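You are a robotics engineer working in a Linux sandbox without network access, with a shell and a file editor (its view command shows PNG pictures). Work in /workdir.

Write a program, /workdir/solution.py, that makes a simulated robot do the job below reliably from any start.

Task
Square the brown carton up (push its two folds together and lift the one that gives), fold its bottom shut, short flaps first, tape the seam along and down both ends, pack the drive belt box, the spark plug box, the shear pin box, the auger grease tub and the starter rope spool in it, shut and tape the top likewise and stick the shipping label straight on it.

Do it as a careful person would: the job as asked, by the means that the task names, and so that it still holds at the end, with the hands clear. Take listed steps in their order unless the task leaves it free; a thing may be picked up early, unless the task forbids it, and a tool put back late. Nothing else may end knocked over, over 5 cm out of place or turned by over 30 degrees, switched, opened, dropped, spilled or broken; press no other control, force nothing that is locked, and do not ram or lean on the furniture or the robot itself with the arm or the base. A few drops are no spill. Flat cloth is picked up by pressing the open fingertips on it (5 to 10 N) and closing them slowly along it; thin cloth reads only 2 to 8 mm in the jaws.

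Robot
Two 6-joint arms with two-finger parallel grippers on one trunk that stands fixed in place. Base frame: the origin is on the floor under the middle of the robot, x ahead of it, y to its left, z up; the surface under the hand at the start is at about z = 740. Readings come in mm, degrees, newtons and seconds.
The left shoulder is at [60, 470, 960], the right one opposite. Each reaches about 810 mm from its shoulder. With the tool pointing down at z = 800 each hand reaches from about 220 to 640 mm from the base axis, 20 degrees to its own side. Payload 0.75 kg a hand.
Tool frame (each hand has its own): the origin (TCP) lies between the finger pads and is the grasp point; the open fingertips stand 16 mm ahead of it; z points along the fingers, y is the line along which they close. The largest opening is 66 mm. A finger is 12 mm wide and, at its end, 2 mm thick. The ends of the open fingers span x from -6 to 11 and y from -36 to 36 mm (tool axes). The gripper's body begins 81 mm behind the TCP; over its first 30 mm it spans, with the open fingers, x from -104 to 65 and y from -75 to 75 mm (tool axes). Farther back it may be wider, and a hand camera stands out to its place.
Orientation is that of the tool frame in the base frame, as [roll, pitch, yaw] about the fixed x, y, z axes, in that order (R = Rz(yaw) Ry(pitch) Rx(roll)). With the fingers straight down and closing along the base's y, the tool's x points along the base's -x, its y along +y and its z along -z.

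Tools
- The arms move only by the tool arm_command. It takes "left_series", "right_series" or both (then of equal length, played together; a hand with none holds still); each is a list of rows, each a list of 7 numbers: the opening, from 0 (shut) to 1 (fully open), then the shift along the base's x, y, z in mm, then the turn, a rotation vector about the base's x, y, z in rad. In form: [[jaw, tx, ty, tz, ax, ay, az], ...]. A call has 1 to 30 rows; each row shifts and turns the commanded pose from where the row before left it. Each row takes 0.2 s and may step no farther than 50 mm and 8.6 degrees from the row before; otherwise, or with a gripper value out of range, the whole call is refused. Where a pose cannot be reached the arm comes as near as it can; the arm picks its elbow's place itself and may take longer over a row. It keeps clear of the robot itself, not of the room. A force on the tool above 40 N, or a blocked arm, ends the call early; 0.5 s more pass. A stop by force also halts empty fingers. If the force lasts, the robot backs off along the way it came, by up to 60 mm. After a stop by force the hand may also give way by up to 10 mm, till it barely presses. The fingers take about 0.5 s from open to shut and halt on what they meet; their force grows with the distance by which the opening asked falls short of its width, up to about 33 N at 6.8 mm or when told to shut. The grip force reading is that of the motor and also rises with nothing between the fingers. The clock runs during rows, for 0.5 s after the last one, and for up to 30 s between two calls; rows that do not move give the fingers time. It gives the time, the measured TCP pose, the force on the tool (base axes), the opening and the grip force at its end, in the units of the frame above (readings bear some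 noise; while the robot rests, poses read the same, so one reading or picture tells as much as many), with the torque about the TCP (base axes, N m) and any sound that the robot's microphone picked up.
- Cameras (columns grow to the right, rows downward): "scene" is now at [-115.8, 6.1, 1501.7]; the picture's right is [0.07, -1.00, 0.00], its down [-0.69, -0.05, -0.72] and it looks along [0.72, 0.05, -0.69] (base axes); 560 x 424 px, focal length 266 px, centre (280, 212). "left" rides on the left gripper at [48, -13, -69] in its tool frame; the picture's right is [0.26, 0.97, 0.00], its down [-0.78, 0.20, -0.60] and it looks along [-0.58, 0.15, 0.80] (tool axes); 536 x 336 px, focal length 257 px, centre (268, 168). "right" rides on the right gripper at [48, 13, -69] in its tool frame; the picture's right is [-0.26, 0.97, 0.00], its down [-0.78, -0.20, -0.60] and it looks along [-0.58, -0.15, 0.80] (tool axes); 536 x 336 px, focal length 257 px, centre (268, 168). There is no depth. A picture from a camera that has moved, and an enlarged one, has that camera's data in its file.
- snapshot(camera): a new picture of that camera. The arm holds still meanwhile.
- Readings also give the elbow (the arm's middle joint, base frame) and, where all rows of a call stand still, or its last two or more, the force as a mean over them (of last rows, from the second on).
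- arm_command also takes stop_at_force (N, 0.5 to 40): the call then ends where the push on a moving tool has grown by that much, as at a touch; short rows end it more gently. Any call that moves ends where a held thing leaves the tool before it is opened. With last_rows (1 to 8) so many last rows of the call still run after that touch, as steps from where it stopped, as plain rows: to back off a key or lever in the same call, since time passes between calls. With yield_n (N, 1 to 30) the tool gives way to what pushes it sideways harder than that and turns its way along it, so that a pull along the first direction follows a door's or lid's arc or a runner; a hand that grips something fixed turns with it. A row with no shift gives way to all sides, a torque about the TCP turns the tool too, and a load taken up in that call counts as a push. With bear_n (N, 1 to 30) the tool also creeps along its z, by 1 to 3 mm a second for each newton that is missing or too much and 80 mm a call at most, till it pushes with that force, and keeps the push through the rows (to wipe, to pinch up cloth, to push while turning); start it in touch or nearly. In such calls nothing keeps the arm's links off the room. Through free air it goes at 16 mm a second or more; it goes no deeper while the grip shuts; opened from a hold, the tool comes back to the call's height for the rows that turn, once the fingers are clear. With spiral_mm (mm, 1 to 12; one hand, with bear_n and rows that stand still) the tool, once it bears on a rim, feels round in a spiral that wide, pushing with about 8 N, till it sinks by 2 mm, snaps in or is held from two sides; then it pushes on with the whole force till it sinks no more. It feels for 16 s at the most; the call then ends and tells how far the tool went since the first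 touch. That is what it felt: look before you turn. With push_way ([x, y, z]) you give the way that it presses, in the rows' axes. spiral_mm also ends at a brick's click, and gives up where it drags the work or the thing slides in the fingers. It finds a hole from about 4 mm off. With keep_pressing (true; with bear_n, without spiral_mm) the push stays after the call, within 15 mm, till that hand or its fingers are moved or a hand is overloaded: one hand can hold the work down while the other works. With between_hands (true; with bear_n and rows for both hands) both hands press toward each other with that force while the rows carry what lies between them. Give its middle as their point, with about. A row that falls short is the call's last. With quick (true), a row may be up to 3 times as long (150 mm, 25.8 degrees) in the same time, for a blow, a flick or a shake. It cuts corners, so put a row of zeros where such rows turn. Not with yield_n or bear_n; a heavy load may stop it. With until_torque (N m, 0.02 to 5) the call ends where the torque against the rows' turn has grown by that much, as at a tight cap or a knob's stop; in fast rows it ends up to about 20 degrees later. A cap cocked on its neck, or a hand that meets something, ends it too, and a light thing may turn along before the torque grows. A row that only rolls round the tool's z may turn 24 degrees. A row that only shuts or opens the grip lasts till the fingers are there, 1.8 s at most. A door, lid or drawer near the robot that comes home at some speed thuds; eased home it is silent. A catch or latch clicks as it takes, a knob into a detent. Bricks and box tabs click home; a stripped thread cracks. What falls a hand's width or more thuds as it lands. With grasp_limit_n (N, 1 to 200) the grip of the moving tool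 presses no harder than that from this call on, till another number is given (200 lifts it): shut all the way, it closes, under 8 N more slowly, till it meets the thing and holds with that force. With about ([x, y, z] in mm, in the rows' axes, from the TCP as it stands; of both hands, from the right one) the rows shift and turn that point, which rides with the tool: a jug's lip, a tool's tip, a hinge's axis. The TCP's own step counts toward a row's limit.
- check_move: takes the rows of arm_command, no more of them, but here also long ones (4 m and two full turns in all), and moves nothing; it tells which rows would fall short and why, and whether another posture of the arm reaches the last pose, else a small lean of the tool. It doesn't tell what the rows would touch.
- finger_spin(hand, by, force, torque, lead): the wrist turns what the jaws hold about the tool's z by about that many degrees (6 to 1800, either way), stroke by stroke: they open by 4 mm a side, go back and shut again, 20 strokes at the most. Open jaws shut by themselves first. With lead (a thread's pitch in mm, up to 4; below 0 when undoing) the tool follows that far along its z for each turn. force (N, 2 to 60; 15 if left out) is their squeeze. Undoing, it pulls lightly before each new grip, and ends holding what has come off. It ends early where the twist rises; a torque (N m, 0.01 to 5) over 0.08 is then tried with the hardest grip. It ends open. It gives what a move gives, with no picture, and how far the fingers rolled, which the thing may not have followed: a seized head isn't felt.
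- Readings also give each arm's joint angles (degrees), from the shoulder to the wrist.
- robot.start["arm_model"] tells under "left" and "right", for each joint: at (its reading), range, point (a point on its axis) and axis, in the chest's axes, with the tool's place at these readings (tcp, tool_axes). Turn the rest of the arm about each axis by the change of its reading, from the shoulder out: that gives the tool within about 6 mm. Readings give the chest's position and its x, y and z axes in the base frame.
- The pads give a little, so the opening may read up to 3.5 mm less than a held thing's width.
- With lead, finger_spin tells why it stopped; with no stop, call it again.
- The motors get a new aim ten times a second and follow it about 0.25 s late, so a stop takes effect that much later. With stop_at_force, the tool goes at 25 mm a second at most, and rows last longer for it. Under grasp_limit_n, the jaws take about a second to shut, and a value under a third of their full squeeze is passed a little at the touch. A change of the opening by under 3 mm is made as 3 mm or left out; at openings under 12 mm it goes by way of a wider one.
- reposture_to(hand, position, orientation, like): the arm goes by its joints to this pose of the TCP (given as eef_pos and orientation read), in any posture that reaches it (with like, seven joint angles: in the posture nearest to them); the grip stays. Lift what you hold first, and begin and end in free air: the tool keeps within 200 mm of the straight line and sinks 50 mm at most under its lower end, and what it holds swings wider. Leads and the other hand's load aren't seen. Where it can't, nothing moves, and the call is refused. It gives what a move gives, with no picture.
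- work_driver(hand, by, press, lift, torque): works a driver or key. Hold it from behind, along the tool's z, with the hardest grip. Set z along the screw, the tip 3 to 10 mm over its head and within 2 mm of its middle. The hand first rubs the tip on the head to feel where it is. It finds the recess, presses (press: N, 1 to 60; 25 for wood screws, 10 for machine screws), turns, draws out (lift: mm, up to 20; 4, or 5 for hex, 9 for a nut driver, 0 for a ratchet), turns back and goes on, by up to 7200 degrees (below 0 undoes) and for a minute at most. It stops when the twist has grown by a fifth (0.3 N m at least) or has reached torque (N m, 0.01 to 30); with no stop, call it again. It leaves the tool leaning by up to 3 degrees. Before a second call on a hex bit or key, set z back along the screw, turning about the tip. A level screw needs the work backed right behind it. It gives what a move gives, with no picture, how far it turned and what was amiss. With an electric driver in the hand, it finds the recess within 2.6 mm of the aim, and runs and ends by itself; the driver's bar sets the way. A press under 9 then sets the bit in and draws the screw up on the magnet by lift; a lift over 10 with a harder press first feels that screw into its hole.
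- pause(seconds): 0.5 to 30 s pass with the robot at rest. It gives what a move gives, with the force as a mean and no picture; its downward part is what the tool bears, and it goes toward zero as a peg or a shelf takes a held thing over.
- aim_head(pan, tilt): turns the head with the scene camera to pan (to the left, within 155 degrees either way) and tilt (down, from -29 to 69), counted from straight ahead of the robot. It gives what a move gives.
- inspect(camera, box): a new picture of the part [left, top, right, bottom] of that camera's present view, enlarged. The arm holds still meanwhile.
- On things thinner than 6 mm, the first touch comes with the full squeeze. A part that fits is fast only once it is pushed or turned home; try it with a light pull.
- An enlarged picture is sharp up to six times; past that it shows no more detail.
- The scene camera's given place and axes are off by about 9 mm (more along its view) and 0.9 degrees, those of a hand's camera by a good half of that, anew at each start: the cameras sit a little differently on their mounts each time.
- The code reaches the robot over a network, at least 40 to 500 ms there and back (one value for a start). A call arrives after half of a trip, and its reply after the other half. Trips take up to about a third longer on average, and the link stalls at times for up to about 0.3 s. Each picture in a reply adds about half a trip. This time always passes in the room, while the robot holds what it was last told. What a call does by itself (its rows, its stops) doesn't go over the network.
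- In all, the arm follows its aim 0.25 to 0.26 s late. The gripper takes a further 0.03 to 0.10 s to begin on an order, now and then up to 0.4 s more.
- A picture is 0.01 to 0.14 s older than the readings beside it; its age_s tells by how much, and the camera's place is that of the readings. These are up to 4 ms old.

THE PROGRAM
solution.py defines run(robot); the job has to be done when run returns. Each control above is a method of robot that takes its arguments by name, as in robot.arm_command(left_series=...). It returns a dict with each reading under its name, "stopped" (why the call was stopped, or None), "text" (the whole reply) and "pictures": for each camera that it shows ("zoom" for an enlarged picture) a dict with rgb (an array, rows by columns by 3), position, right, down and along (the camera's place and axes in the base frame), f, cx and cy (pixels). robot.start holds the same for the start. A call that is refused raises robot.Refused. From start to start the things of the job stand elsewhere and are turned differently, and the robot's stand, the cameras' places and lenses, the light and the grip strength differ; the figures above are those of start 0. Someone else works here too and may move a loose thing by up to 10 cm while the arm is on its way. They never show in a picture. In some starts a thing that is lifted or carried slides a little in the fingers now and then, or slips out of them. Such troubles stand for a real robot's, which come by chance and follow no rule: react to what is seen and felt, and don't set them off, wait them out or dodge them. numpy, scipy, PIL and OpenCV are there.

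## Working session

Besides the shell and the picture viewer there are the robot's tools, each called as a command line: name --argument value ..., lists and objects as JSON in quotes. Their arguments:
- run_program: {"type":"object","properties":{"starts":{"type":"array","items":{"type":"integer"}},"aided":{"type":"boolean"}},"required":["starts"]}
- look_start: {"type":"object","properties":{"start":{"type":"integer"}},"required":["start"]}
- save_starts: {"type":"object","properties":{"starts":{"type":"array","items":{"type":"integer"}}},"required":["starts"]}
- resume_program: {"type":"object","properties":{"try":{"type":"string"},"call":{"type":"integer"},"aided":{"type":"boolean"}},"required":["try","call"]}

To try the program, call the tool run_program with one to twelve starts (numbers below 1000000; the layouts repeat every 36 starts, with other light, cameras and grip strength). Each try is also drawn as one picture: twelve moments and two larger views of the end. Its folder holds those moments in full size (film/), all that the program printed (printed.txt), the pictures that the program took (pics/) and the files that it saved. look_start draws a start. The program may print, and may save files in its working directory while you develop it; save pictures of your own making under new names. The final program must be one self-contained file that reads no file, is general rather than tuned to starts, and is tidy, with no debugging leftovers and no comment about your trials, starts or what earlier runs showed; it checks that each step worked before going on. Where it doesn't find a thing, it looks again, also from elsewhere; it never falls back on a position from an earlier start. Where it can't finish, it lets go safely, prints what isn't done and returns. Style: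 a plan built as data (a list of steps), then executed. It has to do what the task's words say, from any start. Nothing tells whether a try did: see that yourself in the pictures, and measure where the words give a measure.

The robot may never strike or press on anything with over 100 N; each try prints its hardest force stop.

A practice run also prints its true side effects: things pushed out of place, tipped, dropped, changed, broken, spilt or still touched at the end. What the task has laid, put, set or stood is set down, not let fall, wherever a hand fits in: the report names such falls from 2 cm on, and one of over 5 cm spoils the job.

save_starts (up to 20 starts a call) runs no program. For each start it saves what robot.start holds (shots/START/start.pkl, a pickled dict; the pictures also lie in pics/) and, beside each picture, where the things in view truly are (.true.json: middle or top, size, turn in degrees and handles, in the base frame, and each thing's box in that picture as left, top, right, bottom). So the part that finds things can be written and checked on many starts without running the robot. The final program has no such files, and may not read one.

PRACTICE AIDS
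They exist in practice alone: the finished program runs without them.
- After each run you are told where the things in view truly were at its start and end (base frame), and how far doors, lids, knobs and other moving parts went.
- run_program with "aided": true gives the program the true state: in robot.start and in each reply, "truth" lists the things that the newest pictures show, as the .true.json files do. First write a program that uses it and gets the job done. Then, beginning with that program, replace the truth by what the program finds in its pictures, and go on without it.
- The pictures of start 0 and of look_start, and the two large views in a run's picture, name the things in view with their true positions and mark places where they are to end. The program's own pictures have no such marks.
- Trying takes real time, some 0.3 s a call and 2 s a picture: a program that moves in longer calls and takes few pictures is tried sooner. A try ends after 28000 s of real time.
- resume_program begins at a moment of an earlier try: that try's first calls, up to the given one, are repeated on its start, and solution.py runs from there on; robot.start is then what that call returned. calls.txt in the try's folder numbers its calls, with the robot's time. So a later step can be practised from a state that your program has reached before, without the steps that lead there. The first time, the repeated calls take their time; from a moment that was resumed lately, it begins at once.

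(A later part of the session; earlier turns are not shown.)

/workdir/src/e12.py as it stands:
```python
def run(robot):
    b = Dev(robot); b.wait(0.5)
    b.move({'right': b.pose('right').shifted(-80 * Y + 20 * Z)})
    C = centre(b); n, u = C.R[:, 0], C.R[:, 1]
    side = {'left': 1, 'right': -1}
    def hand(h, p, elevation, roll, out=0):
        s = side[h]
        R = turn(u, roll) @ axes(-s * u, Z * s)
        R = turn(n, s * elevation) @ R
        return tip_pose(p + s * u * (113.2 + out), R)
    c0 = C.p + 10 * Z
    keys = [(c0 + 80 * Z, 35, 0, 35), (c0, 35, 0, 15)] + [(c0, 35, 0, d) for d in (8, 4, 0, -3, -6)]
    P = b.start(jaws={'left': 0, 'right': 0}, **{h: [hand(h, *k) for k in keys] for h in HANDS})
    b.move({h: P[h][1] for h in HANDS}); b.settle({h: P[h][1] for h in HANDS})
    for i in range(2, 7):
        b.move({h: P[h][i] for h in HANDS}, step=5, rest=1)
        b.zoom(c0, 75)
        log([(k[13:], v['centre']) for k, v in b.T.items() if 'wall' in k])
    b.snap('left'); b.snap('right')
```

```bash
cd /workdir/s2; cat z_dev.py; cat ../mk.sh; cat c_sight.py
```

```text
# ================================================================ development harness
import pickle, time, base64, zlib, traceback
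np.set_printoptions(precision=1, suppress=True, linewidth=220)
def log(*a):
    with open('log.txt', 'a') as f: _print(*a, file=f)
def I(v): return ' '.join('%d' % round(x) for x in v)
def freeze(o):
    if isinstance(o, (list, tuple)): return type(o)(freeze(v) for v in o)
    if isinstance(o, dict): return {k: freeze(v) for k, v in o.items()}
    if hasattr(o, '__dict__') and type(o).__name__ in globals(): return {'__class': type(o).__name__, **freeze(o.__dict__)}
    return o
def thaw(o):
    if isinstance(o, (list, tuple)): return type(o)(thaw(v) for v in o)
    if isinstance(o, dict):
        d = {k: thaw(v) for k, v in o.items() if k != '__class'}
        if '__class' not in o: return d
        x = object.__new__(globals()[o['__class']]); x.__dict__.update(d); return x
    return o
SIDE_NAMES = ('left', 'front', 'right', 'back')
def true_carton(V, old=None):
    """V: name -> truth entry"""
    V = {k[13:]: t for k, t in V.items() if k.startswith('brown carton')}
    t = V['left wall']['now'] if 'left wall' in V else V['right wall']['now'] if 'right wall' in V else 180 - V['back wall']['now'] if 'back wall' in V else None
    if t is None: return None
    C = Carton(Pose(0 * Z), t, [np.nan] * 4, [np.nan] * 4); a, b = [], []
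    for s, n in enumerate(SIDE_NAMES):
        k = '' if n == 'front' else n + ' wall'
        if k in V: a.append(C.wall(s) @ (-WALL / 2 * Z)); b.append(V[k]['centre'])
        for far, e in ((False, 'bottom'), (True, 'top')):
            f = V.get(f'{n} {e} flap')
            if f:
                (C.far_flaps if far else C.flaps)[s] = f['now']; F = C.flap(s, f['now'], far)
                a += [F.p, F @ (38 * Z), F @ (50 * X), F @ (-50 * X)]; b += [f['pivot'], f['centre'], vec(*f['pivot']) + 50 * unit(f['axis']), vec(*f['pivot']) - 50 * unit(f['axis'])]
    if len(a) < 4: return None
    a, b = np.array(a), np.array(b, float)
    R = Rotation.align_vectors(b - b.mean(0), a - a.mean(0))[0].as_matrix(); C.rim = Pose(b.mean(0) - R @ a.mean(0), R)
    if R[2, 2] < -0.8: C = C.from_other_end()
    if C.stands: C = C.facing_left()
    return C
def true_gun(g, s0=None):
    c, h = vec(*g['centre']), vec(*g['handles'][0])
    if s0 is None:
        R = turn(Z, g['yaw']); return Pose(c + R @ vec(141.5, -50.5, 0), R)
    d = unit(c - h); w = unit(np.cross(d, s0)); t = np.cross(w, d)
    R = np.column_stack([d, t, w]) @ turn(Z, -np.degrees(np.arctan2(17.4, 93)))
    return Pose(c + R @ vec(141.5, -50.5, 0), R)
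def show_carton(C):
    if C is None: return 'none'
    return f"{I(C.rim.p if C.stands else C.middle)} m{C.rim.yaw:.0f} t{C.shear:.0f} up{C.rim.R[2,2]:.2f} fl {C.flaps.round()} far {C.far_flaps.round()}"
class DevRig(Rig):
    def __init__(s, robot):
        Rig0.__init__(s, robot); s.n = OPT.get('call0', 0); s.T = {}; s.hist = []; s.shown = None; s.now = {}; s.tag = ''
    def call(s, name, **kw):
        r = Rig0.call(s, name, **kw); s.n += 1
        s.now = {t['name']: t for t in r.get('truth', [])}; s.T.update(s.now)
        s.hist.append((s.n, name, s.tag, {k: v for k, v in r.items() if k not in ('pictures', 'arm_model', 'text')}))
        if r.get('stopped') or 'out of reach' in r['text']: log('   !!', r['text'].split('\n')[0][:250], r.get('stopped'))
        return r
    def drive(s, tracks, push):
        heard = len(s.sounds)
        try: Rig0.drive(s, tracks, push)
        finally:
            o = f"  #{s.n}"
            for h, t in tracks.items():
                m = s.tip(h); o += f" |{h[0]} {I(m)} e {I(m - forward(h, t[-1]) @ (TIP * Z))} F {I(s.reply[h + '_contact_force'])} w{s.width(h):.0f}"
            if 'MOCK' not in globals():
                try: w = show_carton(true_carton(s.now))
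                except Exception: w = '?'
                if w != s.shown: o += ' || ' + w
                s.shown = w
            log(o, s.sounds[heard:])
Rig0, Rig = Rig, DevRig
class DevCameras(Cameras):
    taken = []
    def zoom(s, *a):
        v = Cameras0.zoom(s, *a); s.keep('scene', v); return v
    def whole(s):
        v = Cameras0.whole(s); s.keep('whole', v); return v
    def from_hand(s, h):
        v = Cameras0.from_hand(s, h); s.keep(h, v); return v
    def keep(s, cam, v):
        if 'MOCK' not in globals():
            s.taken.append(dict(cam=cam, n=s.rig.n, f=v.f, middle=v.middle, place=(v.place.p, v.place.R), given=(v.given.p, v.given.R), png=cv2.imencode('.png', v.rgb)[1], truth=s.rig.now))
Cameras0, Cameras = Cameras, DevCameras
def beliefs(job): return freeze({k: v for k, v in job.__dict__.items() if k not in ('rig', 'cameras')})
LOOKS = []
def recorded(method):
    def wrapper(s, *a):
        s.cameras.taken.clear(); t0 = time.process_time()
        args = [('good', s.goods.index(x)) if isinstance(x, Good) else [s.goods.index(g) for g in x] if isinstance(x, list) else ('thing', type(x).__name__) if isinstance(x, (Carton, Gun, Feeder)) else x for x in a]
        rec = dict(kind=method.__name__, args=args, tag=s.rig.tag, before=beliefs(s), arms=freeze(s.rig.arms), reply={k: v for k, v in s.rig.reply.items() if k not in ('pictures', 'arm_model', 'text', 'truth')})
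        try:
            rec['result'] = result = method(s, *a); return result
        finally:
            rec.update(views=list(s.cameras.taken), after=beliefs(s), T=dict(s.rig.T))
            if 'MOCK' not in globals():
                with open('looks.pkl', 'ab') as f: pickle.dump(rec, f)
    wrapper.__name__ = method.__name__
    return wrapper
class TrueJob(Job):
    def read_good(s, good):
        t = s.rig.now.get(good.name)
        if t:
            if t['tilt'] > 10: log('   tilted', t)
            good.pose = level(*t['centre'], t['yaw'])
        return t
    @recorded
    def find_everything(s):
        s.cameras.whole(); s.cameras.tiles(); s.cameras.zoom(vec(700, 30, 850), 260); s.rig.now = T = s.rig.T
        for good in s.goods: s.read_good(good)
        C = true_carton(T); s.carton = Carton.lying(C.middle, C.rim.yaw)
        s.gun = Gun(true_gun(T['red tape gun'])); g = T['shipping label']; s.feeder = Feeder(level(*g['centre'], g['yaw'] + 90))
        if 'leaflet' in T: g = T['leaflet']; s.leaflet = Leaflet(level(*g['centre'][:2], TABLE, g['yaw'] + 90) @ Pose(-96 * X))
        log('   carton', show_carton(s.carton), 'leaflet', s.leaflet and I(s.leaflet.pose.p), 'gun', I(s.gun.pose.p), 'label', I(s.feeder.pose.p), [I([*g.pose.p[:2], g.pose.yaw]) for g in s.goods])
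    @recorded
    def find_goods(s, goods):
        for good in goods:
            if 'MOCK' in globals(): good.packed = s.carton.holds(good.pose.p); continue
            if len(goods) == 1 and good.pose: s.cameras.zoom(good.pose.p, 110)
            else: s.rig.call('snapshot', camera='scene') if good is goods[0] else 0
            was = good.pose
            if not s.read_good(good):
                s.cameras.whole()
                if not s.read_good(good): log('   not seen', good.name)
            good.packed = bool(good.pose and s.carton.holds(good.pose.p))
            if was and length(was.p - good.pose.p) > 3: log('   good', good.name, I(was.p), '->', I(good.pose.p), 'yaw %d' % wrap(good.pose.yaw - was.yaw, 180))
    def read_carton(s):
        C = true_carton(s.rig.now)
        if C is None: log('   carton not seen'); return s.carton
        log('   carton', show_carton(C), '   expected', show_carton(s.carton)[:22])
        for a, b in ((C.flaps, s.carton.flaps), (C.far_flaps, s.carton.far_flaps)): a[np.isnan(a)] = b[np.isnan(a)]
        if C.stands: C.rim = level(*C.rim.p[:2], ON_FLAPS if C.rim.p[2] > 880 else UPRIGHT, C.rim.yaw)
        return C
    @recorded
    def find_carton(s):
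        s.cameras.zoom(s.carton.middle, 180)
        if 'MOCK' not in globals(): s.carton = s.read_carton()
    @recorded
    def has_moved(s, thing, hand):
        if 'MOCK' in globals(): return False
        if thing is s.carton:
            s.cameras.zoom(s.carton.middle, 180); C = true_carton(s.rig.now)
            moved = C is not None and length((C.middle - s.carton.middle)[:2]) > 6
        else:
            s.cameras.from_hand(hand); now = s.rig.now
            s.cameras.zoom(thing.pose @ (-130 * X * (thing is s.gun)), 110 + 60 * (thing is s.gun)); now = {**now, **s.rig.now}
            t = now.get(thing.name if isinstance(thing, Good) else 'red tape gun' if thing is s.gun else 'shipping label')
            moved = t is not None and length((true_gun(t).p if thing is s.gun else vec(*t['centre'])) - thing.pose.p) > 5
        if moved: log('   MOVED', type(thing).__name__)
        return moved
    @recorded
    def find_gun(s):
        s.cameras.zoom(s.gun.pose @ (-140 * X), 170)
        if 'red tape gun' in s.rig.now and 'MOCK' not in globals():
            g = s.rig.now['red tape gun']; s.gun.pose = true_gun(g); log('   gun', g['centre'], g['yaw'], g['tilt'])
    @recorded
    def find_gun_in_hand(s):
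        if 'MOCK' in globals(): return
        s.cameras.from_hand('right'); P = s.rig.pose('right'); s.cameras.zoom(P @ s.gun.grip.inv() @ (-120 * X), 170)
        s.gun.grip = true_gun(s.rig.T['red tape gun'], -P.R[:, 1]).inv() @ P
        s.rig.arms['right'].held = placed(s.gun.grip.inv(), GUN_BALLS)
        log('   grip', s.gun.grip.p, 'droop %.0f' % np.degrees(np.arcsin(s.gun.grip.R[0, 2])))
    @recorded
    def find_tape(s, part):
        s.cameras.zoom(s.carton.rim.p, 130); s.done.add(part)
    @recorded
    def find_feeder(s):
        s.cameras.zoom(s.feeder.pose.p, 110)
        g = s.rig.now.get('shipping label')
        if g: s.feeder = Feeder(level(*g['centre'], g['yaw'] + 90))
    @recorded
    def label_is_in_hand(s):
        s.cameras.from_hand('right'); s.cameras.zoom(s.feeder.pose.p + 40 * Z, 130); log('   label', s.rig.T.get('shipping label')); return True
    @recorded
    def find_label(s):
        s.cameras.zoom(s.carton.rim.p, 130); g = s.rig.now.get('shipping label')
        if 'MOCK' in globals(): s.label = LABEL_PLACES[0][1]; return
        s.label = s.carton.rim.inv() @ level(*g['centre'], g['yaw'] + 90); log('   label', s.label.p, '%.1f' % s.label.yaw, g['tilt'], g['foot_top_z'])
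def run(robot):
    job = TrueJob(robot) if OPT.get('aided', True) else DevJob(robot); first = 0; states = {}; t0 = time.time()
    if 'STATES' in globals():
        S = pickle.loads(zlib.decompress(base64.b64decode(STATES))); t = min(S, key=lambda t: abs(t - robot.start['clock']))
        first, job.rig.n, b, arms, job.cameras.scene_error, job.rig.T, scene = S[t]; job.__dict__.update(thaw(b)); job.rig.arms = thaw(arms); log('resumed', t, robot.start['clock'])
        first = [p.title for p in PLAN].index(first[0], max(0, first[1] - 4)); states = {k: v for k, v in S.items() if k < t}
        job.cameras.scene = thaw(scene); job.cameras.scene.rgb = np.zeros((424, 560, 3), np.uint8)
    try:
        for i, step in list(enumerate(PLAN))[first:]:
            if step.title == OPT.get('until'): break
            job.rig.tag = step.title; log(f"== {i} {step.title} #{job.rig.n} t{job.rig.reply['clock']:.0f} real {time.time() - t0:.0f}")
            scene = job.cameras.scene and {k: v for k, v in freeze(job.cameras.scene).items() if k != 'rgb'}
            states[job.rig.reply['clock']] = ((step.title, i), job.rig.n, beliefs(job), freeze(job.rig.arms), job.cameras.scene_error, dict(job.rig.T), scene)
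            if not carry_out(job, step): print('NOT DONE', step.title); log('NOT DONE'); break
        else: print('ALL DONE')
    except Exception:
        e = traceback.format_exc(); log(e); print('CRASH in', job.rig.tag, e[-300:])
    finally:
        pickle.dump(states, open('states.pkl', 'wb')); pickle.dump(job.rig.hist, open('hist.pkl', 'wb')); log(f"end #{job.rig.n} t{job.rig.reply['clock']:.0f} real {time.time() - t0:.0f}")
_print = print
def print(*a): _print(*a); log('PRINT', *a)
#!/bin/bash
# [R=run dir prefix] mk.sh "dict(...)" : development build;  mk.sh final
cd /workdir
if [ "$1" = final ]; then cat s2/[a-h]_*.py > solution.py; else
{ cat s2/[a-h]_*.py; echo; echo "OPT = ${1:-dict()}"; cat s2/z_dev.py; [ -n "$X" ] && cat $X
if [ -n "$R" ]; then python3 -c "
import base64,zlib,glob
print('STATES =',repr(base64.b64encode(zlib.compress(open(glob.glob('runs/$R*/states.pkl')[0],'rb').read()))))"; fi; } > ${O:-solution.py}; fi
python3 -c "import ast;ast.parse(open('${O:-solution.py}').read())"


# ---------------------------------------------------------------- pictures

class View:
    """A picture with the place of its camera (columns of R: right, down, along)."""

    def __init__(self, picture):
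        self.rgb = np.asarray(picture['rgb'])
        self.f, self.middle = picture['f'], vec(picture['cx'], picture['cy']) - 0.5
        given = np.column_stack([picture['right'], picture['down'], picture['along']])
        self.place = self.given = Pose(picture['position'], Rotation.from_matrix(given).as_matrix())

    def pixels(self, points):
        d = (np.asarray(points, float) - self.place.p) @ self.place.R
        return self.middle + self.f * d[..., :2] / np.maximum(d[..., 2:], 1e-3)

    def rays(self, pixels):
        """Directions, in the camera's axes, through pixels."""
        flat = (np.asarray(pixels, float) - self.middle) / self.f
        return np.concatenate([flat, np.ones_like(flat[..., :1])], -1)

    def holds(self, pixels, margin=2):
        return np.all((pixels > margin) & (pixels < vec(*self.rgb.shape[1::-1]) - 1 - margin), -1)


def on_level(place, rays, z=TABLE):
    """Where rays from a camera meet a level plane."""
    d = rays @ place.R.T
    return place.p + d * ((z - place.p[2]) / np.minimum(d[..., 2:], -1e-3))


def nudged(place, change):
    """A camera's place after a small shift (mm) and turn (degrees) in its own axes."""
    return place @ Pose(change[:3], from_rotvec(np.radians(change[3:])))


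def sample(image, pixels):
    pixels = np.asarray(pixels, np.float32)
    return cv2.remap(image, pixels[..., 0], pixels[..., 1], cv2.INTER_LINEAR, borderMode=cv2.BORDER_REPLICATE)


def blur(image, sigma):
    return cv2.GaussianBlur(image, (0, 0), sigma)


def grown(mask, radius):
    """A mask widened, or with a radius under zero narrowed, by so many pixels."""
    disc = cv2.getStructuringElement(cv2.MORPH_ELLIPSE, (2 * abs(radius) + 1,) * 2)
    return (cv2.dilate if radius > 0 else cv2.erode)(mask.astype(np.uint8), disc) > 0


def tones(rgb):
    """Log brightness, red against green and green against blue."""
    r, g, b = np.moveaxis(np.log(rgb.astype(np.float32) + 8), -1, 0)
    return np.stack([(r + g + b) / 3, r - g, g - b], -1)


# ---------------------------------------------------------------- calibration on the grain of the bench

# The bench as seen from above, a millimetre to the pixel: rows run along x, columns along y.
CORNER = vec(140, -760, TABLE)
CHART = CORNER + np.moveaxis(np.indices((660, 1520, 1)), 0, -1)[:, :, 0]
MID_BENCH = (np.abs(CHART[..., 0] - 475) < 215) & (np.abs(CHART[..., 1]) < 600)


def wood_grain(view, likely):
    """The fine pattern of the bare wood that a view shows, free of light and shade, and where that wood is."""
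    pattern, bare = np.zeros(likely.shape, np.float32), np.zeros(likely.shape, bool)
    coarse = CHART[::10, ::10]
    cells = 10 * np.argwhere(view.holds(view.pixels(coarse)) & (length(coarse - view.place.p) < 2 * (view.place.p[2] - TABLE)))
    if len(cells) < 80:
        return pattern, bare
    window = tuple(slice(a, b + 1) for a, b in zip(cells.min(0), cells.max(0)))
    pixels = view.pixels(CHART[window])
    chart = sample(view.rgb, pixels)
    seen = view.holds(pixels) & (length(CHART[window] - view.place.p) < 2 * (view.place.p[2] - TABLE))
    lit = seen & likely[window] & (chart.max(-1) > 90)
    if lit.sum() < 5000:
        return pattern, bare
    tone = blur(tones(chart), 1.5)
    tone -= np.median(tone[lit & (tone[..., 0] > np.percentile(tone[lit, 0], 85) - 0.25)], axis=0)
    wood = seen & (np.abs(tone[..., 0] + 0.05) < 0.33) & (np.abs(tone[..., 1]) < 0.06) & (np.abs(tone[..., 2]) < 0.16)
    wood = grown(grown(grown(wood, 6), -15), 5) & grown(seen, -4)
    light, weight = tones(chart)[..., 0] * wood, wood.astype(np.float32)
    fine, broad = (blur(light, s) / (blur(weight, s) + 1e-6) for s in (1.3, 6))
    pattern[window], bare[window] = np.tanh((fine - broad) / 0.04) * wood, wood
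    return pattern, bare


class Grain:
    """The pattern of the bench top as the scene camera shows it, to which the hand cameras are tied."""

    def __init__(self, views):
        patterns, bare = np.sum([wood_grain(view, MID_BENCH) for view in views], axis=0, dtype=np.float32)
        self.pattern, self.bare, self.place = patterns / np.maximum(bare, 1), bare > 0, views[0].place

    def swung(self, view, own, reach):
        """A camera's place, turned by up to so many degrees so that the grain it shows lies best on the pattern."""
        cells = np.argwhere(np.abs(own) > 0.25)
        cells = tuple(cells[np.random.default_rng(0).permutation(len(cells))[:1000]].T)
        rays = ((CHART[cells] - view.place.p) @ view.place.R).astype(np.float32)
        target, best = blur(self.pattern, 1.5), (0.0, view.place)
        across = np.arange(-reach, reach + 0.1, 0.6)
        for roll in np.arange(-reach, reach + 0.1, 1.2):
            turns = view.place.R @ from_rotvec(np.radians(grid(across, across, [roll])))
            d = rays @ turns.transpose(0, 2, 1).astype(np.float32)
            hits = d[..., :2] * (np.float32(TABLE - view.place.p[2]) / d[..., 2:]) + (view.place.p - CORNER)[:2].astype(np.float32)
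            scores = sample(target, hits[..., ::-1]) @ own[cells]
            if scores.max() > best[0]:
                best = scores.max(), Pose(view.place.p, turns[scores.argmax()])
        return best[1]

    def matches(self, own, own_bare, reach, half=20):
        """Patches found in both patterns: their points in each, and weights that tell how sure each direction is."""
        found, edge = [], half + reach
        filled = cv2.blur((own_bare & self.bare).astype(np.float32), (2 * half + 1, 2 * half + 1))
        for i, j in edge + half * np.argwhere(filled[edge:-edge:half, edge:-edge:half] > 0.7):
            fit = cv2.matchTemplate(self.pattern[i - edge:i + edge + 1, j - edge:j + edge + 1],
                                    own[i - half:i + half + 1, j - half:j + half + 1], cv2.TM_CCOEFF_NORMED)
            a, b = np.unravel_index(fit.argmax(), fit.shape)
            if fit[a, b] < 0.6 or not (0 < a < 2 * reach and 0 < b < 2 * reach):
                continue
            c = fit[a - 1:a + 2, b - 1:b + 2].astype(float)
            twist = (c[0, 2] + c[2, 0] - c[0, 0] - c[2, 2]) / 4
            bend, ways = np.linalg.eigh([[2 * c[1, 1] - c[0, 1] - c[2, 1], twist], [twist, 2 * c[1, 1] - c[1, 0] - c[1, 2]]])
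            slope = vec(c[2, 1] - c[0, 1], c[1, 2] - c[1, 0]) / 2
            peak = vec(a, b) - reach + np.clip(ways @ (ways.T @ slope / np.maximum(bend, 0.01)), -1, 1)
            weight = (ways * np.sqrt(np.maximum(bend - 0.008, 0) / (1.05 - fit[a, b]))).T
            found.append((CHART[i, j], CHART[i, j] + [*peak, 0], weight))
        return [np.array(column) for column in zip(*found)] if len(found) >= 15 else None

    def tie(self, view, reach):
        """Rays of a hand camera and of the scene camera that meet on the bench, with their weights; None if unsure."""
        own, own_bare = wood_grain(view, self.bare)
        if own_bare.sum() < 8000:
            return None
        view.place = self.swung(view, own, reach)
        for search in (9, 4):
            found = self.matches(*wood_grain(view, self.bare), search)
            if found is None:
                return None
            rays, (points, weights) = view.rays(view.pixels(found[0])), found[1:]
            change = least_squares(lambda c: np.r_[misses(nudged(view.place, c), rays, points, weights).ravel(), c / 30],
                                   np.zeros(6), loss='cauchy', f_scale=0.5).x
            view.place = nudged(view.place, change)
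        good = length(misses(view.place, rays, points, weights)) < 1.0
        if good.sum() < max(15, 0.6 * len(good)):
            return None
        return rays[good], (points[good] - self.place.p) @ self.place.R, weights[good]


def misses(place, rays, points, weights):
    return np.einsum('nij,nj->ni', weights, (on_level(place, rays) - points)[:, :2])


# How far the joints, a hand camera's mount (twice) and the scene camera may be from what is given for them.
ARM_DOUBT = vec(1.5, 1.5, 1.5, 3, 3, 3, 4, 4, 6, 0.5, 0.5, 0.5)
DOUBT = np.r_[ARM_DOUBT, ARM_DOUBT, 7, 7, 18, 0.9, 0.9, 0.9]


def calibrate(ties, scene):
    """Joint offsets and camera mounts of both arms, and the scene camera's error, that make the ties agree."""
    def tie_misses(x):
        for hand, joints, mount, rays, scene_rays, weights in ties:
            own = x[12 * HANDS.index(hand):][:12]
            place = nudged(forward(hand, joints + own[:6]) @ mount, own[6:])
            yield misses(place, rays, on_level(nudged(scene, x[24:]), scene_rays), weights).ravel()

    def residuals(x):
        return np.concatenate([x / DOUBT] + [m * t / np.sqrt(len(m) + 60) for m, t in zip(tie_misses(x), trust)])

    x = np.zeros(30)
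    for _ in range(5):
        spread = np.array([np.sqrt(np.mean(m ** 2)) for m in tie_misses(x)])
        trust = 5 / np.median(spread) / (1 + (spread / np.median(spread) / 2) ** 2)
        x = least_squares(residuals, x, x_scale=DOUBT, max_nfev=3).x
    return x
```

```bash
cd /workdir; cut -c1-230 runs/079_start22/log.txt | sed -n '/square the carton/,$p'
```

```text
== 3 square the carton up #104 t158 real 201
  #105 |l 365 243 786 e 0 -1 0 F 2 1 2 w0 |r 377 -125 796 e 1 1 0 F -2 -3 1 w66 || 371 43 746 m92 t2 up0.00 fl [ 0. nan nan  0.] far [ 0. nan -0.  0.] 
  #107 |l 366 245 741 e 1 1 0 F -4 2 3 w0 |r 376 -129 752 e -1 -2 2 F 0 -3 10 w66 
  #108 |l 367 245 741 e 1 0 0 F 1 -3 10 w0 |r 376 -129 752 e 0 0 0 F -1 -1 13 w65 
  #109 |r 377 -128 758 e 1 1 -1 F 0 1 -3 w66 
  #110 |l 367 229 741 e 0 -1 0 F -5 10 6 w0 |r 374 -108 760 e -3 4 2 F -5 -9 4 w66 || 371 44 746 m92 t2 up0.00 fl [ 0. nan nan  0.] far [ 0. nan -0.  0.] 
  #111 |l 368 228 741 e 1 -1 1 F -2 11 -5 w0 |r 374 -108 769 e 0 -1 -1 F -1 -12 -3 w66 || 372 43 752 m92 t3 up0.00 fl [ 0. nan nan  0.] far [ 0. nan -0.  0.] 
  #112 |l 369 227 742 e 2 0 1 F -2 12 -1 w0 |r 374 -107 785 e 0 0 0 F 0 -11 -3 w66 || 373 44 760 m92 t11 up0.00 fl [ 0. nan nan  0.] far [ 0. nan -0.  0.] 
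  #113 |l 369 223 743 e 2 1 0 F -2 12 -3 w0 |r 375 -107 809 e 1 -2 -1 F 0 -11 -3 w66 || 373 42 772 m92 t14 up0.01 fl [ 0. nan nan  0.] far [ 0. nan -0.  0.] 
  #114 |l 369 210 742 e 1 0 -1 F -4 7 0 w0 |r 374 -100 842 e 1 0 0 F 1 -6 -2 w66 || 372 39 788 m92 t36 up0.00 fl [ 0. nan nan  0.] far [ 0. nan -0.  0.] 
  #115 |l 368 192 742 e 0 0 -1 F -3 6 1 w0 |r 373 -92 871 e 0 0 0 F 0 -4 -2 w66 || 372 33 802 m92 t51 up0.00 fl [ 0. nan nan  0.] far [ 0. nan -0.  0.] 
  #116 |l 369 163 742 e 0 0 0 F -3 6 2 w0 |r 372 -80 896 e 0 1 1 F 0 -4 -1 w66 || 372 25 815 m92 t69 up-0.00 fl [ 0. nan nan  0.] far [ 0. nan -0.  0.] 
  #117 |l 372 134 741 e 1 3 -1 F -5 8 2 w0 |r 372 -67 907 e 0 0 0 F -4 -8 3 w66 || 373 17 820 m91 t86 up-0.00 fl [ 0. nan nan  0.] far [ 0. nan -0.  0.] 
  #118 |r 372 -69 906 e 0 -1 -1 F 1 -2 23 w64 || 373 16 820 m91 t86 up-0.00 fl [ 0. nan nan  0.] far [ 0. nan -0.  0.] 
  #119 |l 369 263 913 e 0 -1 1 F 0 0 -3 w0 || 373 16 819 m91 t85 up-0.00 fl [ 0. nan nan  0.] far [ 0. nan -0.  0.] 
  #120 |r 371 -43 907 e 0 1 0 F 0 -4 16 w64 || 373 29 818 m91 t95 up0.00 fl [ 0. nan nan  0.] far [ 0. nan -0.  0.] 
  #121 |r 370 -15 902 e 0 3 -1 F 0 0 15 w64 || 372 43 816 m91 t106 up-0.00 fl [ 0. nan nan  0.] far [ 0. nan -0.  0.] 
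  #122 |r 364 17 871 e -6 -2 -17 F -3 -1 6 w65 || 365 46 800 m92 t131 up0.00 fl [nan  0. nan  0.] far [nan  0. -0.  0.] 
  #123 |r 372 42 864 e 3 -7 0 F -4 -12 21 w66 || 373 67 796 m92 t135 up0.00 fl [nan  0. nan  0.] far [nan  0. -0.  0.] 
  #124 |r 372 -75 907 e 0 0 5 F 4 4 2 w66 || 371 10 819 m92 t85 up-0.00 fl [ 0. nan nan  0.] far [ 0. nan -0.  0.] 
  #125 |r 373 -96 959 e 0 0 2 F 0 0 -2 w66 || 372 4 818 m92 t81 up0.00 fl [ 0. nan nan  0.] far [ 0. nan -0.  0.] 
  #126 |r 355 -445 1021 e -1 -1 -3 F 5 1 1 w66 |l 353 444 1023 e -3 0 -1 F 1 0 -2 w0 || 372 4 818 m92 t81 up0.00 fl [ 0. nan nan nan] far [ 0. nan -0. nan] 
   carton 372 4 818 m92 t81 up0.00 fl [ 0. nan  0. nan] far [ 0. nan -0. nan]    expected 372 10 817 m92 t82 up0
== 4 stand it bottom up #127 t193 real 253
  #128 |r 234 -40 953 e 2 -1 -1 F 0 1 2 w56 || 372 4 818 m92 t81 up-0.00 fl [0. 0. 0. 0.] far [nan nan nan  0.] 
  #130 |r 232 -37 914 e -1 1 1 F 2 1 2 w56 
  #131 |r 266 -12 901 e 0 -1 0 F 0 -4 1 w56 
  #132 |r 266 -11 901 e 0 2 0 F 0 -4 2 w5 || 375 6 817 m92 t80 up0.00 fl [ 0.  0.  0. -9.] far [nan nan nan  0.] 
  #133 |r 287 -71 1016 e 0 0 0 F -2 -7 -3 w2 || 351 -30 955 m136 t78 up1.00 fl [ 0. -2.  0.  0.] far [nan  0. nan nan] 
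  #134 |r 287 -72 975 e 0 -1 3 F -1 5 16 w2 || 352 -33 917 m136 t79 up1.00 fl [0. 1. 0. 0.] far [nan -1. nan nan] 
  #135 |r 288 -73 977 e 2 -1 4 F 0 -1 -2 w40 || 352 -32 917 m136 t79 up1.00 fl [0. 1. 0. 0.] far [nan -1. nan nan] 
  #136 |r 264 -51 1010 e -2 0 -4 F -1 -7 -2 w40 
  #137 |r 356 -443 1026 e -1 1 1 F 4 0 1 w40 || 352 -33 917 m136 t79 up1.00 fl [ 0.  1.  0. nan] far [nan nan  0. nan] 
   carton 352 -33 917 m136 t79 up1.00 fl [ 0.  1.  0. nan] far [nan nan  0. nan]    expected 348 -25 916 m136 t81 u
== 5 slide the carton into reach to fold its bottom #138 t217 real 288
== 6 fold the short bottom flaps in #138 t217 real 288
  #139 |l 248 70 1008 e 1 -1 -6 F -2 6 -2 w0 |r 458 -135 1013 e 0 1 -1 F -8 -6 -2 w0 || 352 -32 917 m136 t79 up1.00 fl [0. 1. 0. 0.] far [-0. nan nan nan] 
  #140 |l 246 70 1015 e -1 -1 0 F 0 -1 -2 w0 || 352 -32 917 m136 t79 up1.00 fl [0. 1. 0. 0.] far [nan nan  0. nan] 
  #142 |l 289 29 1015 e 0 0 1 F 0 1 -4 w0 |r 415 -95 1015 e 1 -2 1 F -8 -6 -3 w0 || 357 -36 917 m135 t86 up1.00 fl [40. -1. 41. -2.] far [-0. nan nan nan] 
  #143 |r 355 -444 1024 e -1 0 0 F 3 1 2 w0 |l 356 444 1022 e 0 0 -2 F 4 0 1 w0 || 357 -36 917 m135 t86 up1.00 fl [40. -1. 41. nan] far [nan nan  0. nan] 
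   carton 357 -36 917 m135 t86 up1.00 fl [40. -1. 41. nan] far [nan nan  0. nan]    expected 352 -33 916 m136 t90 u
== 7 spread the long bottom flaps #144 t233 real 312
  #145 |l 384 -9 1019 e 0 0 2 F -6 6 -3 w0 |r 332 -61 1018 e 1 1 0 F -2 -3 -1 w0 || 357 -36 917 m135 t86 up1.00 fl [40. -1. 41. -2.] far [nan -0. nan nan] 
  #147 |l 420 28 1025 e 0 0 -1 F -3 2 -1 w0 |r 295 -101 1028 e 1 -2 2 F 1 1 -3 w0 || 355 -38 917 m134 t86 up1.00 fl [ 40. -14.  40. -15.] far [nan nan nan  0.] 
  #149 |r 353 -443 1022 e -3 1 -2 F 6 0 1 w0 |l 355 445 1023 e -1 1 -1 F 3 0 2 w0 || 355 -38 917 m134 t86 up1.00 fl [ 40. -14.  40.  nan] far [nan nan  0. nan] 
   carton 355 -38 917 m134 t86 up1.00 fl [ 40. -14.  40.  nan] far [nan nan  0. nan]    expected 357 -36 916 m135 t90 u
== 8 fold the short bottom flaps down #150 t253 real 336
  #151 |l 303 16 1016 e 2 -1 1 F -3 6 -2 w0 |r 410 -92 1015 e 1 1 0 F -5 -5 -2 w0 || 355 -38 917 m134 t86 up1.00 fl [ 40. -14.  40. -15.] far [nan nan  0. nan] 
  #153 |l 296 22 1009 e -1 1 1 F 0 1 -4 w0 |r 413 -99 1008 e 0 -2 0 F -7 -6 -3 w0 || 356 -38 917 m135 t87 up1.00 fl [ 70. -14.  68. -15.] far [nan nan  0. nan] 
  #154 |l 356 443 1022 e -1 -1 -2 F 5 0 2 w0 |r 355 -445 1025 e -1 -1 1 F 3 0 2 w0 || 356 -38 917 m135 t87 up1.00 fl [ nan -14.  68. -15.] far [nan nan  0. nan] 
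   carton 356 -38 917 m135 t87 up1.00 fl [ nan -14.  68. -15.] far [nan nan  0. nan]    expected 355 -38 916 m134 t90 u
== 9 fold the long bottom flaps #155 t274 real 360
  #156 |l 454 59 1005 e 0 0 0 F -1 1 1 w0 |r 260 -136 1004 e 2 -1 -1 F 0 5 1 w0 || 356 -38 917 m135 t87 up1.00 fl [ 70. -14.  68. -15.] far [nan  1. nan nan] 
   !! clock: 283.3 stopped in row 19 (left hand): the arm was blocked; the commanded pose is now the measured one
  #158 |l 448 37 947 e 49 32 -78 F -5 5 0 w0 |r 324 -60 928 e 11 21 -98 F 0 1 -2 w0 || 388 -13 917 m134 t89 up1.00 fl [70.  2. 68.  4.] far [nan -1. nan nan] 
PRINT Trouble as I fold the long bottom flaps: a move ended early: stopped in row 19 (left hand): the arm was blocked; the commanded pose is now the measured one.
  #159 |l 459 65 1012 e -3 -3 -3 F -1 0 -2 w0 || 389 -12 917 m135 t89 up1.00 fl [70.  0. 68. -1.] far [nan -1. nan nan] 
  #160 |r 296 -78 1001 e -1 0 6 F 1 0 -2 w0 
  #161 |l 355 444 1022 e -2 0 -3 F 4 -1 1 w0 |r 356 -444 1025 e 0 0 1 F 1 0 -4 w0 || 389 -12 917 m135 t89 up1.00 fl [70.  0. 68. nan] far [nan nan nan nan] 
   carton 389 -12 917 m135 t89 up1.00 fl [70.  0. 68. nan] far [nan nan nan nan]    expected 356 -38 916 m135 t90 u
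  #163 |l 488 85 1007 e 1 0 1 F -6 4 -2 w0 |r 291 -110 1001 e 1 -1 -4 F -1 0 2 w0 || 389 -12 917 m135 t89 up1.00 fl [70.  0. 68. -1.] far [nan -1. nan nan] 
  #164 |r 289 -108 1008 e -1 1 3 F 0 0 -2 w0 || 389 -12 917 m135 t89 up1.00 fl [70.  0. 68. -1.] far [nan nan nan  5.] 
  #165 |r 291 -111 1003 e 1 -2 -3 F 0 0 2 w0 || 389 -12 917 m135 t89 up1.00 fl [70.  0. 68. -1.] far [nan -1. nan nan] 
  #166 |r 290 -108 1008 e 0 1 2 F 0 0 -3 w0 || 389 -12 917 m135 t89 up1.00 fl [70.  0. 68. -1.] far [nan nan nan  5.] 
   !! clock: 303.6 stopped in row 20 (left hand): the arm was blocked; the commanded pose is now the measured one
  #168 |l 478 65 951 e 46 34 -74 F -4 5 -1 w0 |r 357 -35 926 e 11 20 -100 F 0 1 0 w0 || 419 14 920 m134 t90 up1.00 fl [70.  1. 68.  6.] far [nan -1. nan nan] 
PRINT Trouble as I fold the long bottom flaps: a move ended early: stopped in row 20 (left hand): the arm was blocked; the commanded pose is now the measured one.
  #169 |l 485 98 1010 e -2 -1 -6 F 0 0 -3 w0 || 438 62 918 m123 t87 up1.00 fl [70.  0. 68. -1.] far [nan -0. nan nan] 
  #170 |r 329 -53 1000 e 0 1 7 F 0 0 -3 w0 || 443 66 917 m123 t87 up1.00 fl [70.  0. 68. -1.] far [nan nan nan  6.] 
  #171 |l 356 444 1021 e -1 0 -3 F 5 -1 2 w0 |r 355 -445 1023 e -1 -1 -2 F 4 1 1 w0 || 443 66 917 m123 t87 up1.00 fl [70.  0. nan -1.] far [-1. nan nan nan] 
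   carton 443 66 917 m123 t87 up1.00 fl [70.  0. nan -1.] far [-1. nan nan nan]    expected 389 -12 916 m135 t90 u
PRINT Trouble as I fold the long bottom flaps: the hands cannot get there.
   carton 443 66 917 m123 t87 up1.00 fl [70.  0. nan -1.] far [-1. nan nan nan]    expected 443 66 916 m123 t90 up
PRINT NOT DONE fold the long bottom flaps
NOT DONE
end #173 t311 real 404
```

```bash
cd /workdir; cat src/e14*.py src/e15*.py | cut -c1-220; ls src
```

```text
def face_pose(W, out, half, drop, a, r, lean, along=0, side=0, face=1):
    """closed fingertips, closing along the hinge, camera inward, on the outer (1) or inner (-1) face of a flap"""
    o = W.R @ out; t = np.cross(Z, o)
    H = W.p + o * half - drop * Z + along * t
    p = H + r * (Z * cosd(a) - o * sind(a)) + face * 6 * (o * cosd(a) + Z * sind(a))
    return tip_pose(p, turn(o, side) @ axes(-o * sind(lean) - Z * cosd(lean), t))
def spread(b):
    W = rim(b); log('rim', W.p, azimuth(W.R[:, 0]))
    out = {'left': -Y, 'right': Y}
    keys = [(10, 105, 25), (16, 62, 25), (-10, 60, 25), (-40, 60, 25), (-65, 60, 25), (-90, 58, 25), (-60, 60, 25), (-30, 110, 25)]
    b.tag = 'spread above'
    b.move({h: b.pose(h).shifted(40 * Z + 60 * Y * (1 if h == 'left' else -1)) for h in HANDS})
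    P = b.start(jaws={'left': 0, 'right': 0}, either_way=False, **{h: [face_pose(W, out[h], 76.6, 0, *k, side=-15 if h == 'left' else 10, face=-1) for k in keys] for h in HANDS})
    for i in range(1, len(keys)):
        b.tag = f'spread {keys[i]}'
        if b.move({h: P[h][i] for h in HANDS}, step=12): break
        if i in (5, 7): b.zoom(W.p, 110)
def overbend(b):
    W = rim(b); log('rim', W.p, azimuth(W.R[:, 0]))
    out = {'left': X, 'right': -X}
    keys = [(-35, 125, 15), (10, 95, 15), (40, 58, 15), (70, 55, 15), (100, 55, 15), (120, 55, 8), (135, 55, 3), (150, 55, 0), (162, 55, -3), (130, 50, 5), (90, 45, 15), (20, 90, 15)]
    b.tag = 'short above'
    b.move({h: b.pose(h).shifted(90 * Y * (1 if h == 'left' else -1)) for h in HANDS})
    P = b.start(jaws={'left': 0, 'right': 0}, either_way=False, **{h: [face_pose(W, out[h], 111.6, 4, *k, side=(h == 'right') * 12) for k in keys] for h in HANDS})
    for i in range(1, len(keys)):
        b.tag = f'short {keys[i]}'
        b.move({h: P[h][i] for h in HANDS}, step=12)
        if i in (8, 11): b.zoom(W.p, 110)
def run(robot):
    b = Dev(robot); b.wait(0.5)
    spread(b); overbend(b)
def longs2(b):
    W = rim(b); log('rim', W.p, azimuth(W.R[:, 0]))
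    out = {'left': -Y, 'right': Y}
    keys = [(-45, 100, 45), (-35, 58, 45), (0, 55, 45), (15, 55, 45), (30, 55, 45), (45, 52, 45), (60, 50, 45), (75, 48, 42), (88, 48, 42), (40, 60, 45), (0, 110, 45)]
    b.tag = 'long above'
    b.move({h: b.pose(h).shifted(30 * Z + 80 * Y * (1 if h == 'left' else -1)) for h in HANDS})
    P = b.start(jaws={'left': 0, 'right': 0}, **{h: [flap_pose(W, out[h], 76.6, 0, *k, side=-20 if h == 'left' else 20) for k in keys] for h in HANDS})
    for i in range(1, len(keys)):
        b.tag = f'long {keys[i]}'
        if b.move({h: P[h][i] for h in HANDS}, step=12): break
        if i in (8, 10): b.zoom(W.p, 110)
def press(b):
    W = rim(b); log('rim', W.p, azimuth(W.R[:, 0]))
    m = W.R[:, 0]; R = axes(-m * sind(30) - Z * cosd(30), W.R[:, 1])
    b.tag = 'press above'
    b.move({'right': b.pose('right').shifted(-170 * Y + 30 * Z)})
    P = b.start(jaws={'left': 66}, left=[tip_pose(W @ vec(35, 0, z), R) for z in (80, 3)])['left']
    b.tag = 'press'
    b.move({'left': P[1]}, step=10, push={'left': -12 * Z}, rest=2)
    b.zoom(W.p, 110); b.snap('left')
def run(robot):
    b = Dev(robot); b.wait(0.5)
    longs2(b); press(b)
    g = b.T.get('red tape gun'); log(g)
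    if g: b.zoom(g['centre'], 60)
c1.py
dev.py
e1.py
e10.py
e11.py
e12.py
e13.py
e14.py
e15.py
e16.py
e17.py
e18.py
e19.py
e2.py
e20.py
e21.py
e22.py
e23.py
e24.py
e25.py
e26.py
e27.py
e28.py
e29.py
e3.py
e4.py
e5.py
e6.py
e7.py
e8.py
e9.py
gun.py
kin.py
rig.py
sight.py
x0.py
xbody.py
```

```bash
cd /workdir; ls runs/079_start22 runs/079_start22/pics | head -100; grep -n "flap_pose" -A8 src/e11.py src/e12.py src/e13.py src/dev.py | head -60; cat show.sh mont.py
```

```text
runs/079_start22:
calls.txt
film
film.png
hist.pkl
log.txt
looks.pkl
pics
printed.txt
probe.txt
solution.py
states.pkl

runs/079_start22/pics:
000_left.json
000_left.png
000_right.json
000_right.png
000_scene.json
000_scene.png
019_scene.json
019_scene.png
020_zoom.json
020_zoom.png
021_zoom.json
021_zoom.png
022_zoom.json
022_zoom.png
023_zoom.json
023_zoom.png
024_zoom.json
024_zoom.png
025_zoom.json
025_zoom.png
026_zoom.json
026_zoom.png
027_zoom.json
027_zoom.png
030_left.json
030_left.png
031_right.json
031_right.png
034_left.json
034_left.png
035_right.json
035_right.png
038_left.json
038_left.png
039_right.json
039_right.png
042_left.json
042_left.png
043_right.json
043_right.png
045_left.json
045_left.png
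046_right.json
046_right.png
050_left.json
050_left.png
051_right.json
051_right.png
054_left.json
054_left.png
055_right.json
055_right.png
058_left.json
058_left.png
059_right.json
059_right.png
062_scene.json
062_scene.png
063_scene.json
063_scene.png
064_zoom.json
064_zoom.png
065_zoom.json
065_zoom.png
066_zoom.json
066_zoom.png
067_zoom.json
067_zoom.png
068_zoom.json
068_zoom.png
069_zoom.json
069_zoom.png
070_zoom.json
070_zoom.png
071_zoom.json
071_zoom.png
072_zoom.json
072_zoom.png
073_scene.json
073_scene.png
075_left.json
075_left.png
076_zoom.json
076_zoom.png
090_zoom.json
090_zoom.png
src/e11.py:40:def flap_pose(W, out, half, drop, a, r, lean, along=0, side=0, close=None):
src/e11.py-41-    """fingertip on the outer face of a flap whose wall faces `out`, bent in by a"""
src/e11.py-42-    o = W.R @ out; t = np.cross(Z, o)
src/e11.py-43-    H = W.p + o * half - drop * Z + along * t
src/e11.py-44-    p = H + r * (Z * cosd(a) - o * sind(a)) + 3 * (o * cosd(a) + Z * sind(a))
src/e11.py-45-    return tip_pose(p, turn(o, side) @ axes(-o * sind(lean) - Z * cosd(lean), o if close is None else close))
src/e11.py-46-def shorts(b):
src/e11.py-47-    W = rim(b); log('rim', W.p, azimuth(W.R[:, 0]))
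src/e11.py-48-    out = {'left': X, 'right': -X}
--
src/e11.py:51:    P = b.start(jaws={'left': 0, 'right': 0}, **{h: [flap_pose(W, out[h], 111.6, 4, *k, side=(h == 'right') * np.interp(k[0], [30, 90], [20, 5])) for k in keys] for h in HANDS})
src/e11.py-52-    for i in range(1, len(keys)):
src/e11.py-53-        b.tag = f'short {keys[i]}'
src/e11.py-54-        b.move({h: P[h][i] for h in HANDS}, step=12)
src/e11.py-55-        if i in (6, 8): b.zoom(W.p, 110)
src/e11.py-56-def longs(b):
src/e11.py-57-    W = rim(b); log('rim', W.p, azimuth(W.R[:, 0]))
src/e11.py-58-    out = {'left': -Y, 'right': Y}
src/e11.py-59-    keys = [(-25, 95, 45), (-15, 60, 45), (0, 58, 45), (15, 58, 45), (30, 58, 45), (45, 55, 45), (60, 52, 45), (75, 50, 42), (88, 50, 42)]
--
src/e11.py:62:    P = b.start(jaws={'left': 0, 'right': 0}, **{h: [flap_pose(W, out[h], 76.6, 0, *k, side=-20 if h == 'left' else 20) for k in keys] for h in HANDS})
src/e11.py-63-    for i in range(1, len(keys)):
src/e11.py-64-        b.tag = f'long {keys[i]}'
src/e11.py-65-        if b.move({h: P[h][i] for h in HANDS}, step=12): break
src/e11.py-66-        if i in (4, 6, 8): b.zoom(W.p, 110)
src/e11.py-67-def run(robot):
src/e11.py-68-    b = Dev(robot); b.wait(0.5)
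src/e11.py-69-    tumble(b); shorts(b); longs(b)
#!/bin/bash
# show.sh [cols] [scale] [glob]
d=$(ls -d runs/* | sort -V | tail -1); date; echo $d; rm -f v/a.png
sed -E 's/\|\| ([A-Z]+=-?[0-9]+ )+/|| /; s/ y-?[0-9]+ t[0-9]+( heard|$)/\1/' $d/log.txt > /tmp/log_short.txt
if [ -n "$FULL" ]; then cut -c1-300 $d/log.txt; else cut -c1-300 /tmp/log_short.txt; fi | tail -${N:-70}; tail -4 $d/printed.txt | cut -c1-300
f=$(ls $d/pics/${3:-*}.png 2>/dev/null | grep -v /000_); [ -n "$f" ] && python3 mont.py v/a.png ${1:-3} ${2:-1} $f
import sys
from PIL import Image, ImageDraw
def mont(files, out, cols=3, scale=1.0):
    ims=[Image.open(f).convert('RGB') for f in files]
    w=int(max(i.width for i in ims)*scale); h=int(max(i.height for i in ims)*scale)
    rows=(len(ims)+cols-1)//cols
    W=Image.new('RGB',(w*cols,h*rows))
    for k,(i,f) in enumerate(zip(ims,files)):
        i=i.resize((int(i.width*scale),int(i.height*scale)),Image.LANCZOS)
        ImageDraw.Draw(i).text((3,3),'/'.join(f.split('/')[-3:]),fill=(255,255,0))
        W.paste(i,(w*(k%cols),h*(k//cols)))
    W.save(out)
if __name__=='__main__':
    mont(sys.argv[4:],sys.argv[1],int(sys.argv[2]),float(sys.argv[3]))
```

```bash
cd /workdir; ls runs/079_start22/pics/*.png | tail -8; ls runs/079_start22/film; python3 mont.py v/a.png 3 1 $(ls runs/079_start22/pics/*zoom.png | tail -6); grep -l "long (88" runs/*/log.txt
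```

```text
runs/079_start22/pics/195_zoom.png
runs/079_start22/pics/197_zoom.png
runs/079_start22/pics/201_zoom.png
runs/079_start22/pics/203_zoom.png
runs/079_start22/pics/209_zoom.png
runs/079_start22/pics/215_zoom.png
runs/079_start22/pics/220_zoom.png
runs/079_start22/pics/221_zoom.png
00_0s.png
01_21s.png
02_39s.png
03_64s.png
04_74s.png
05_88s.png
06_111s.png
07_132s.png
08_166s.png
09_209s.png
10_253s.png
11_312s.png
runs/041_start22/log.txt
```

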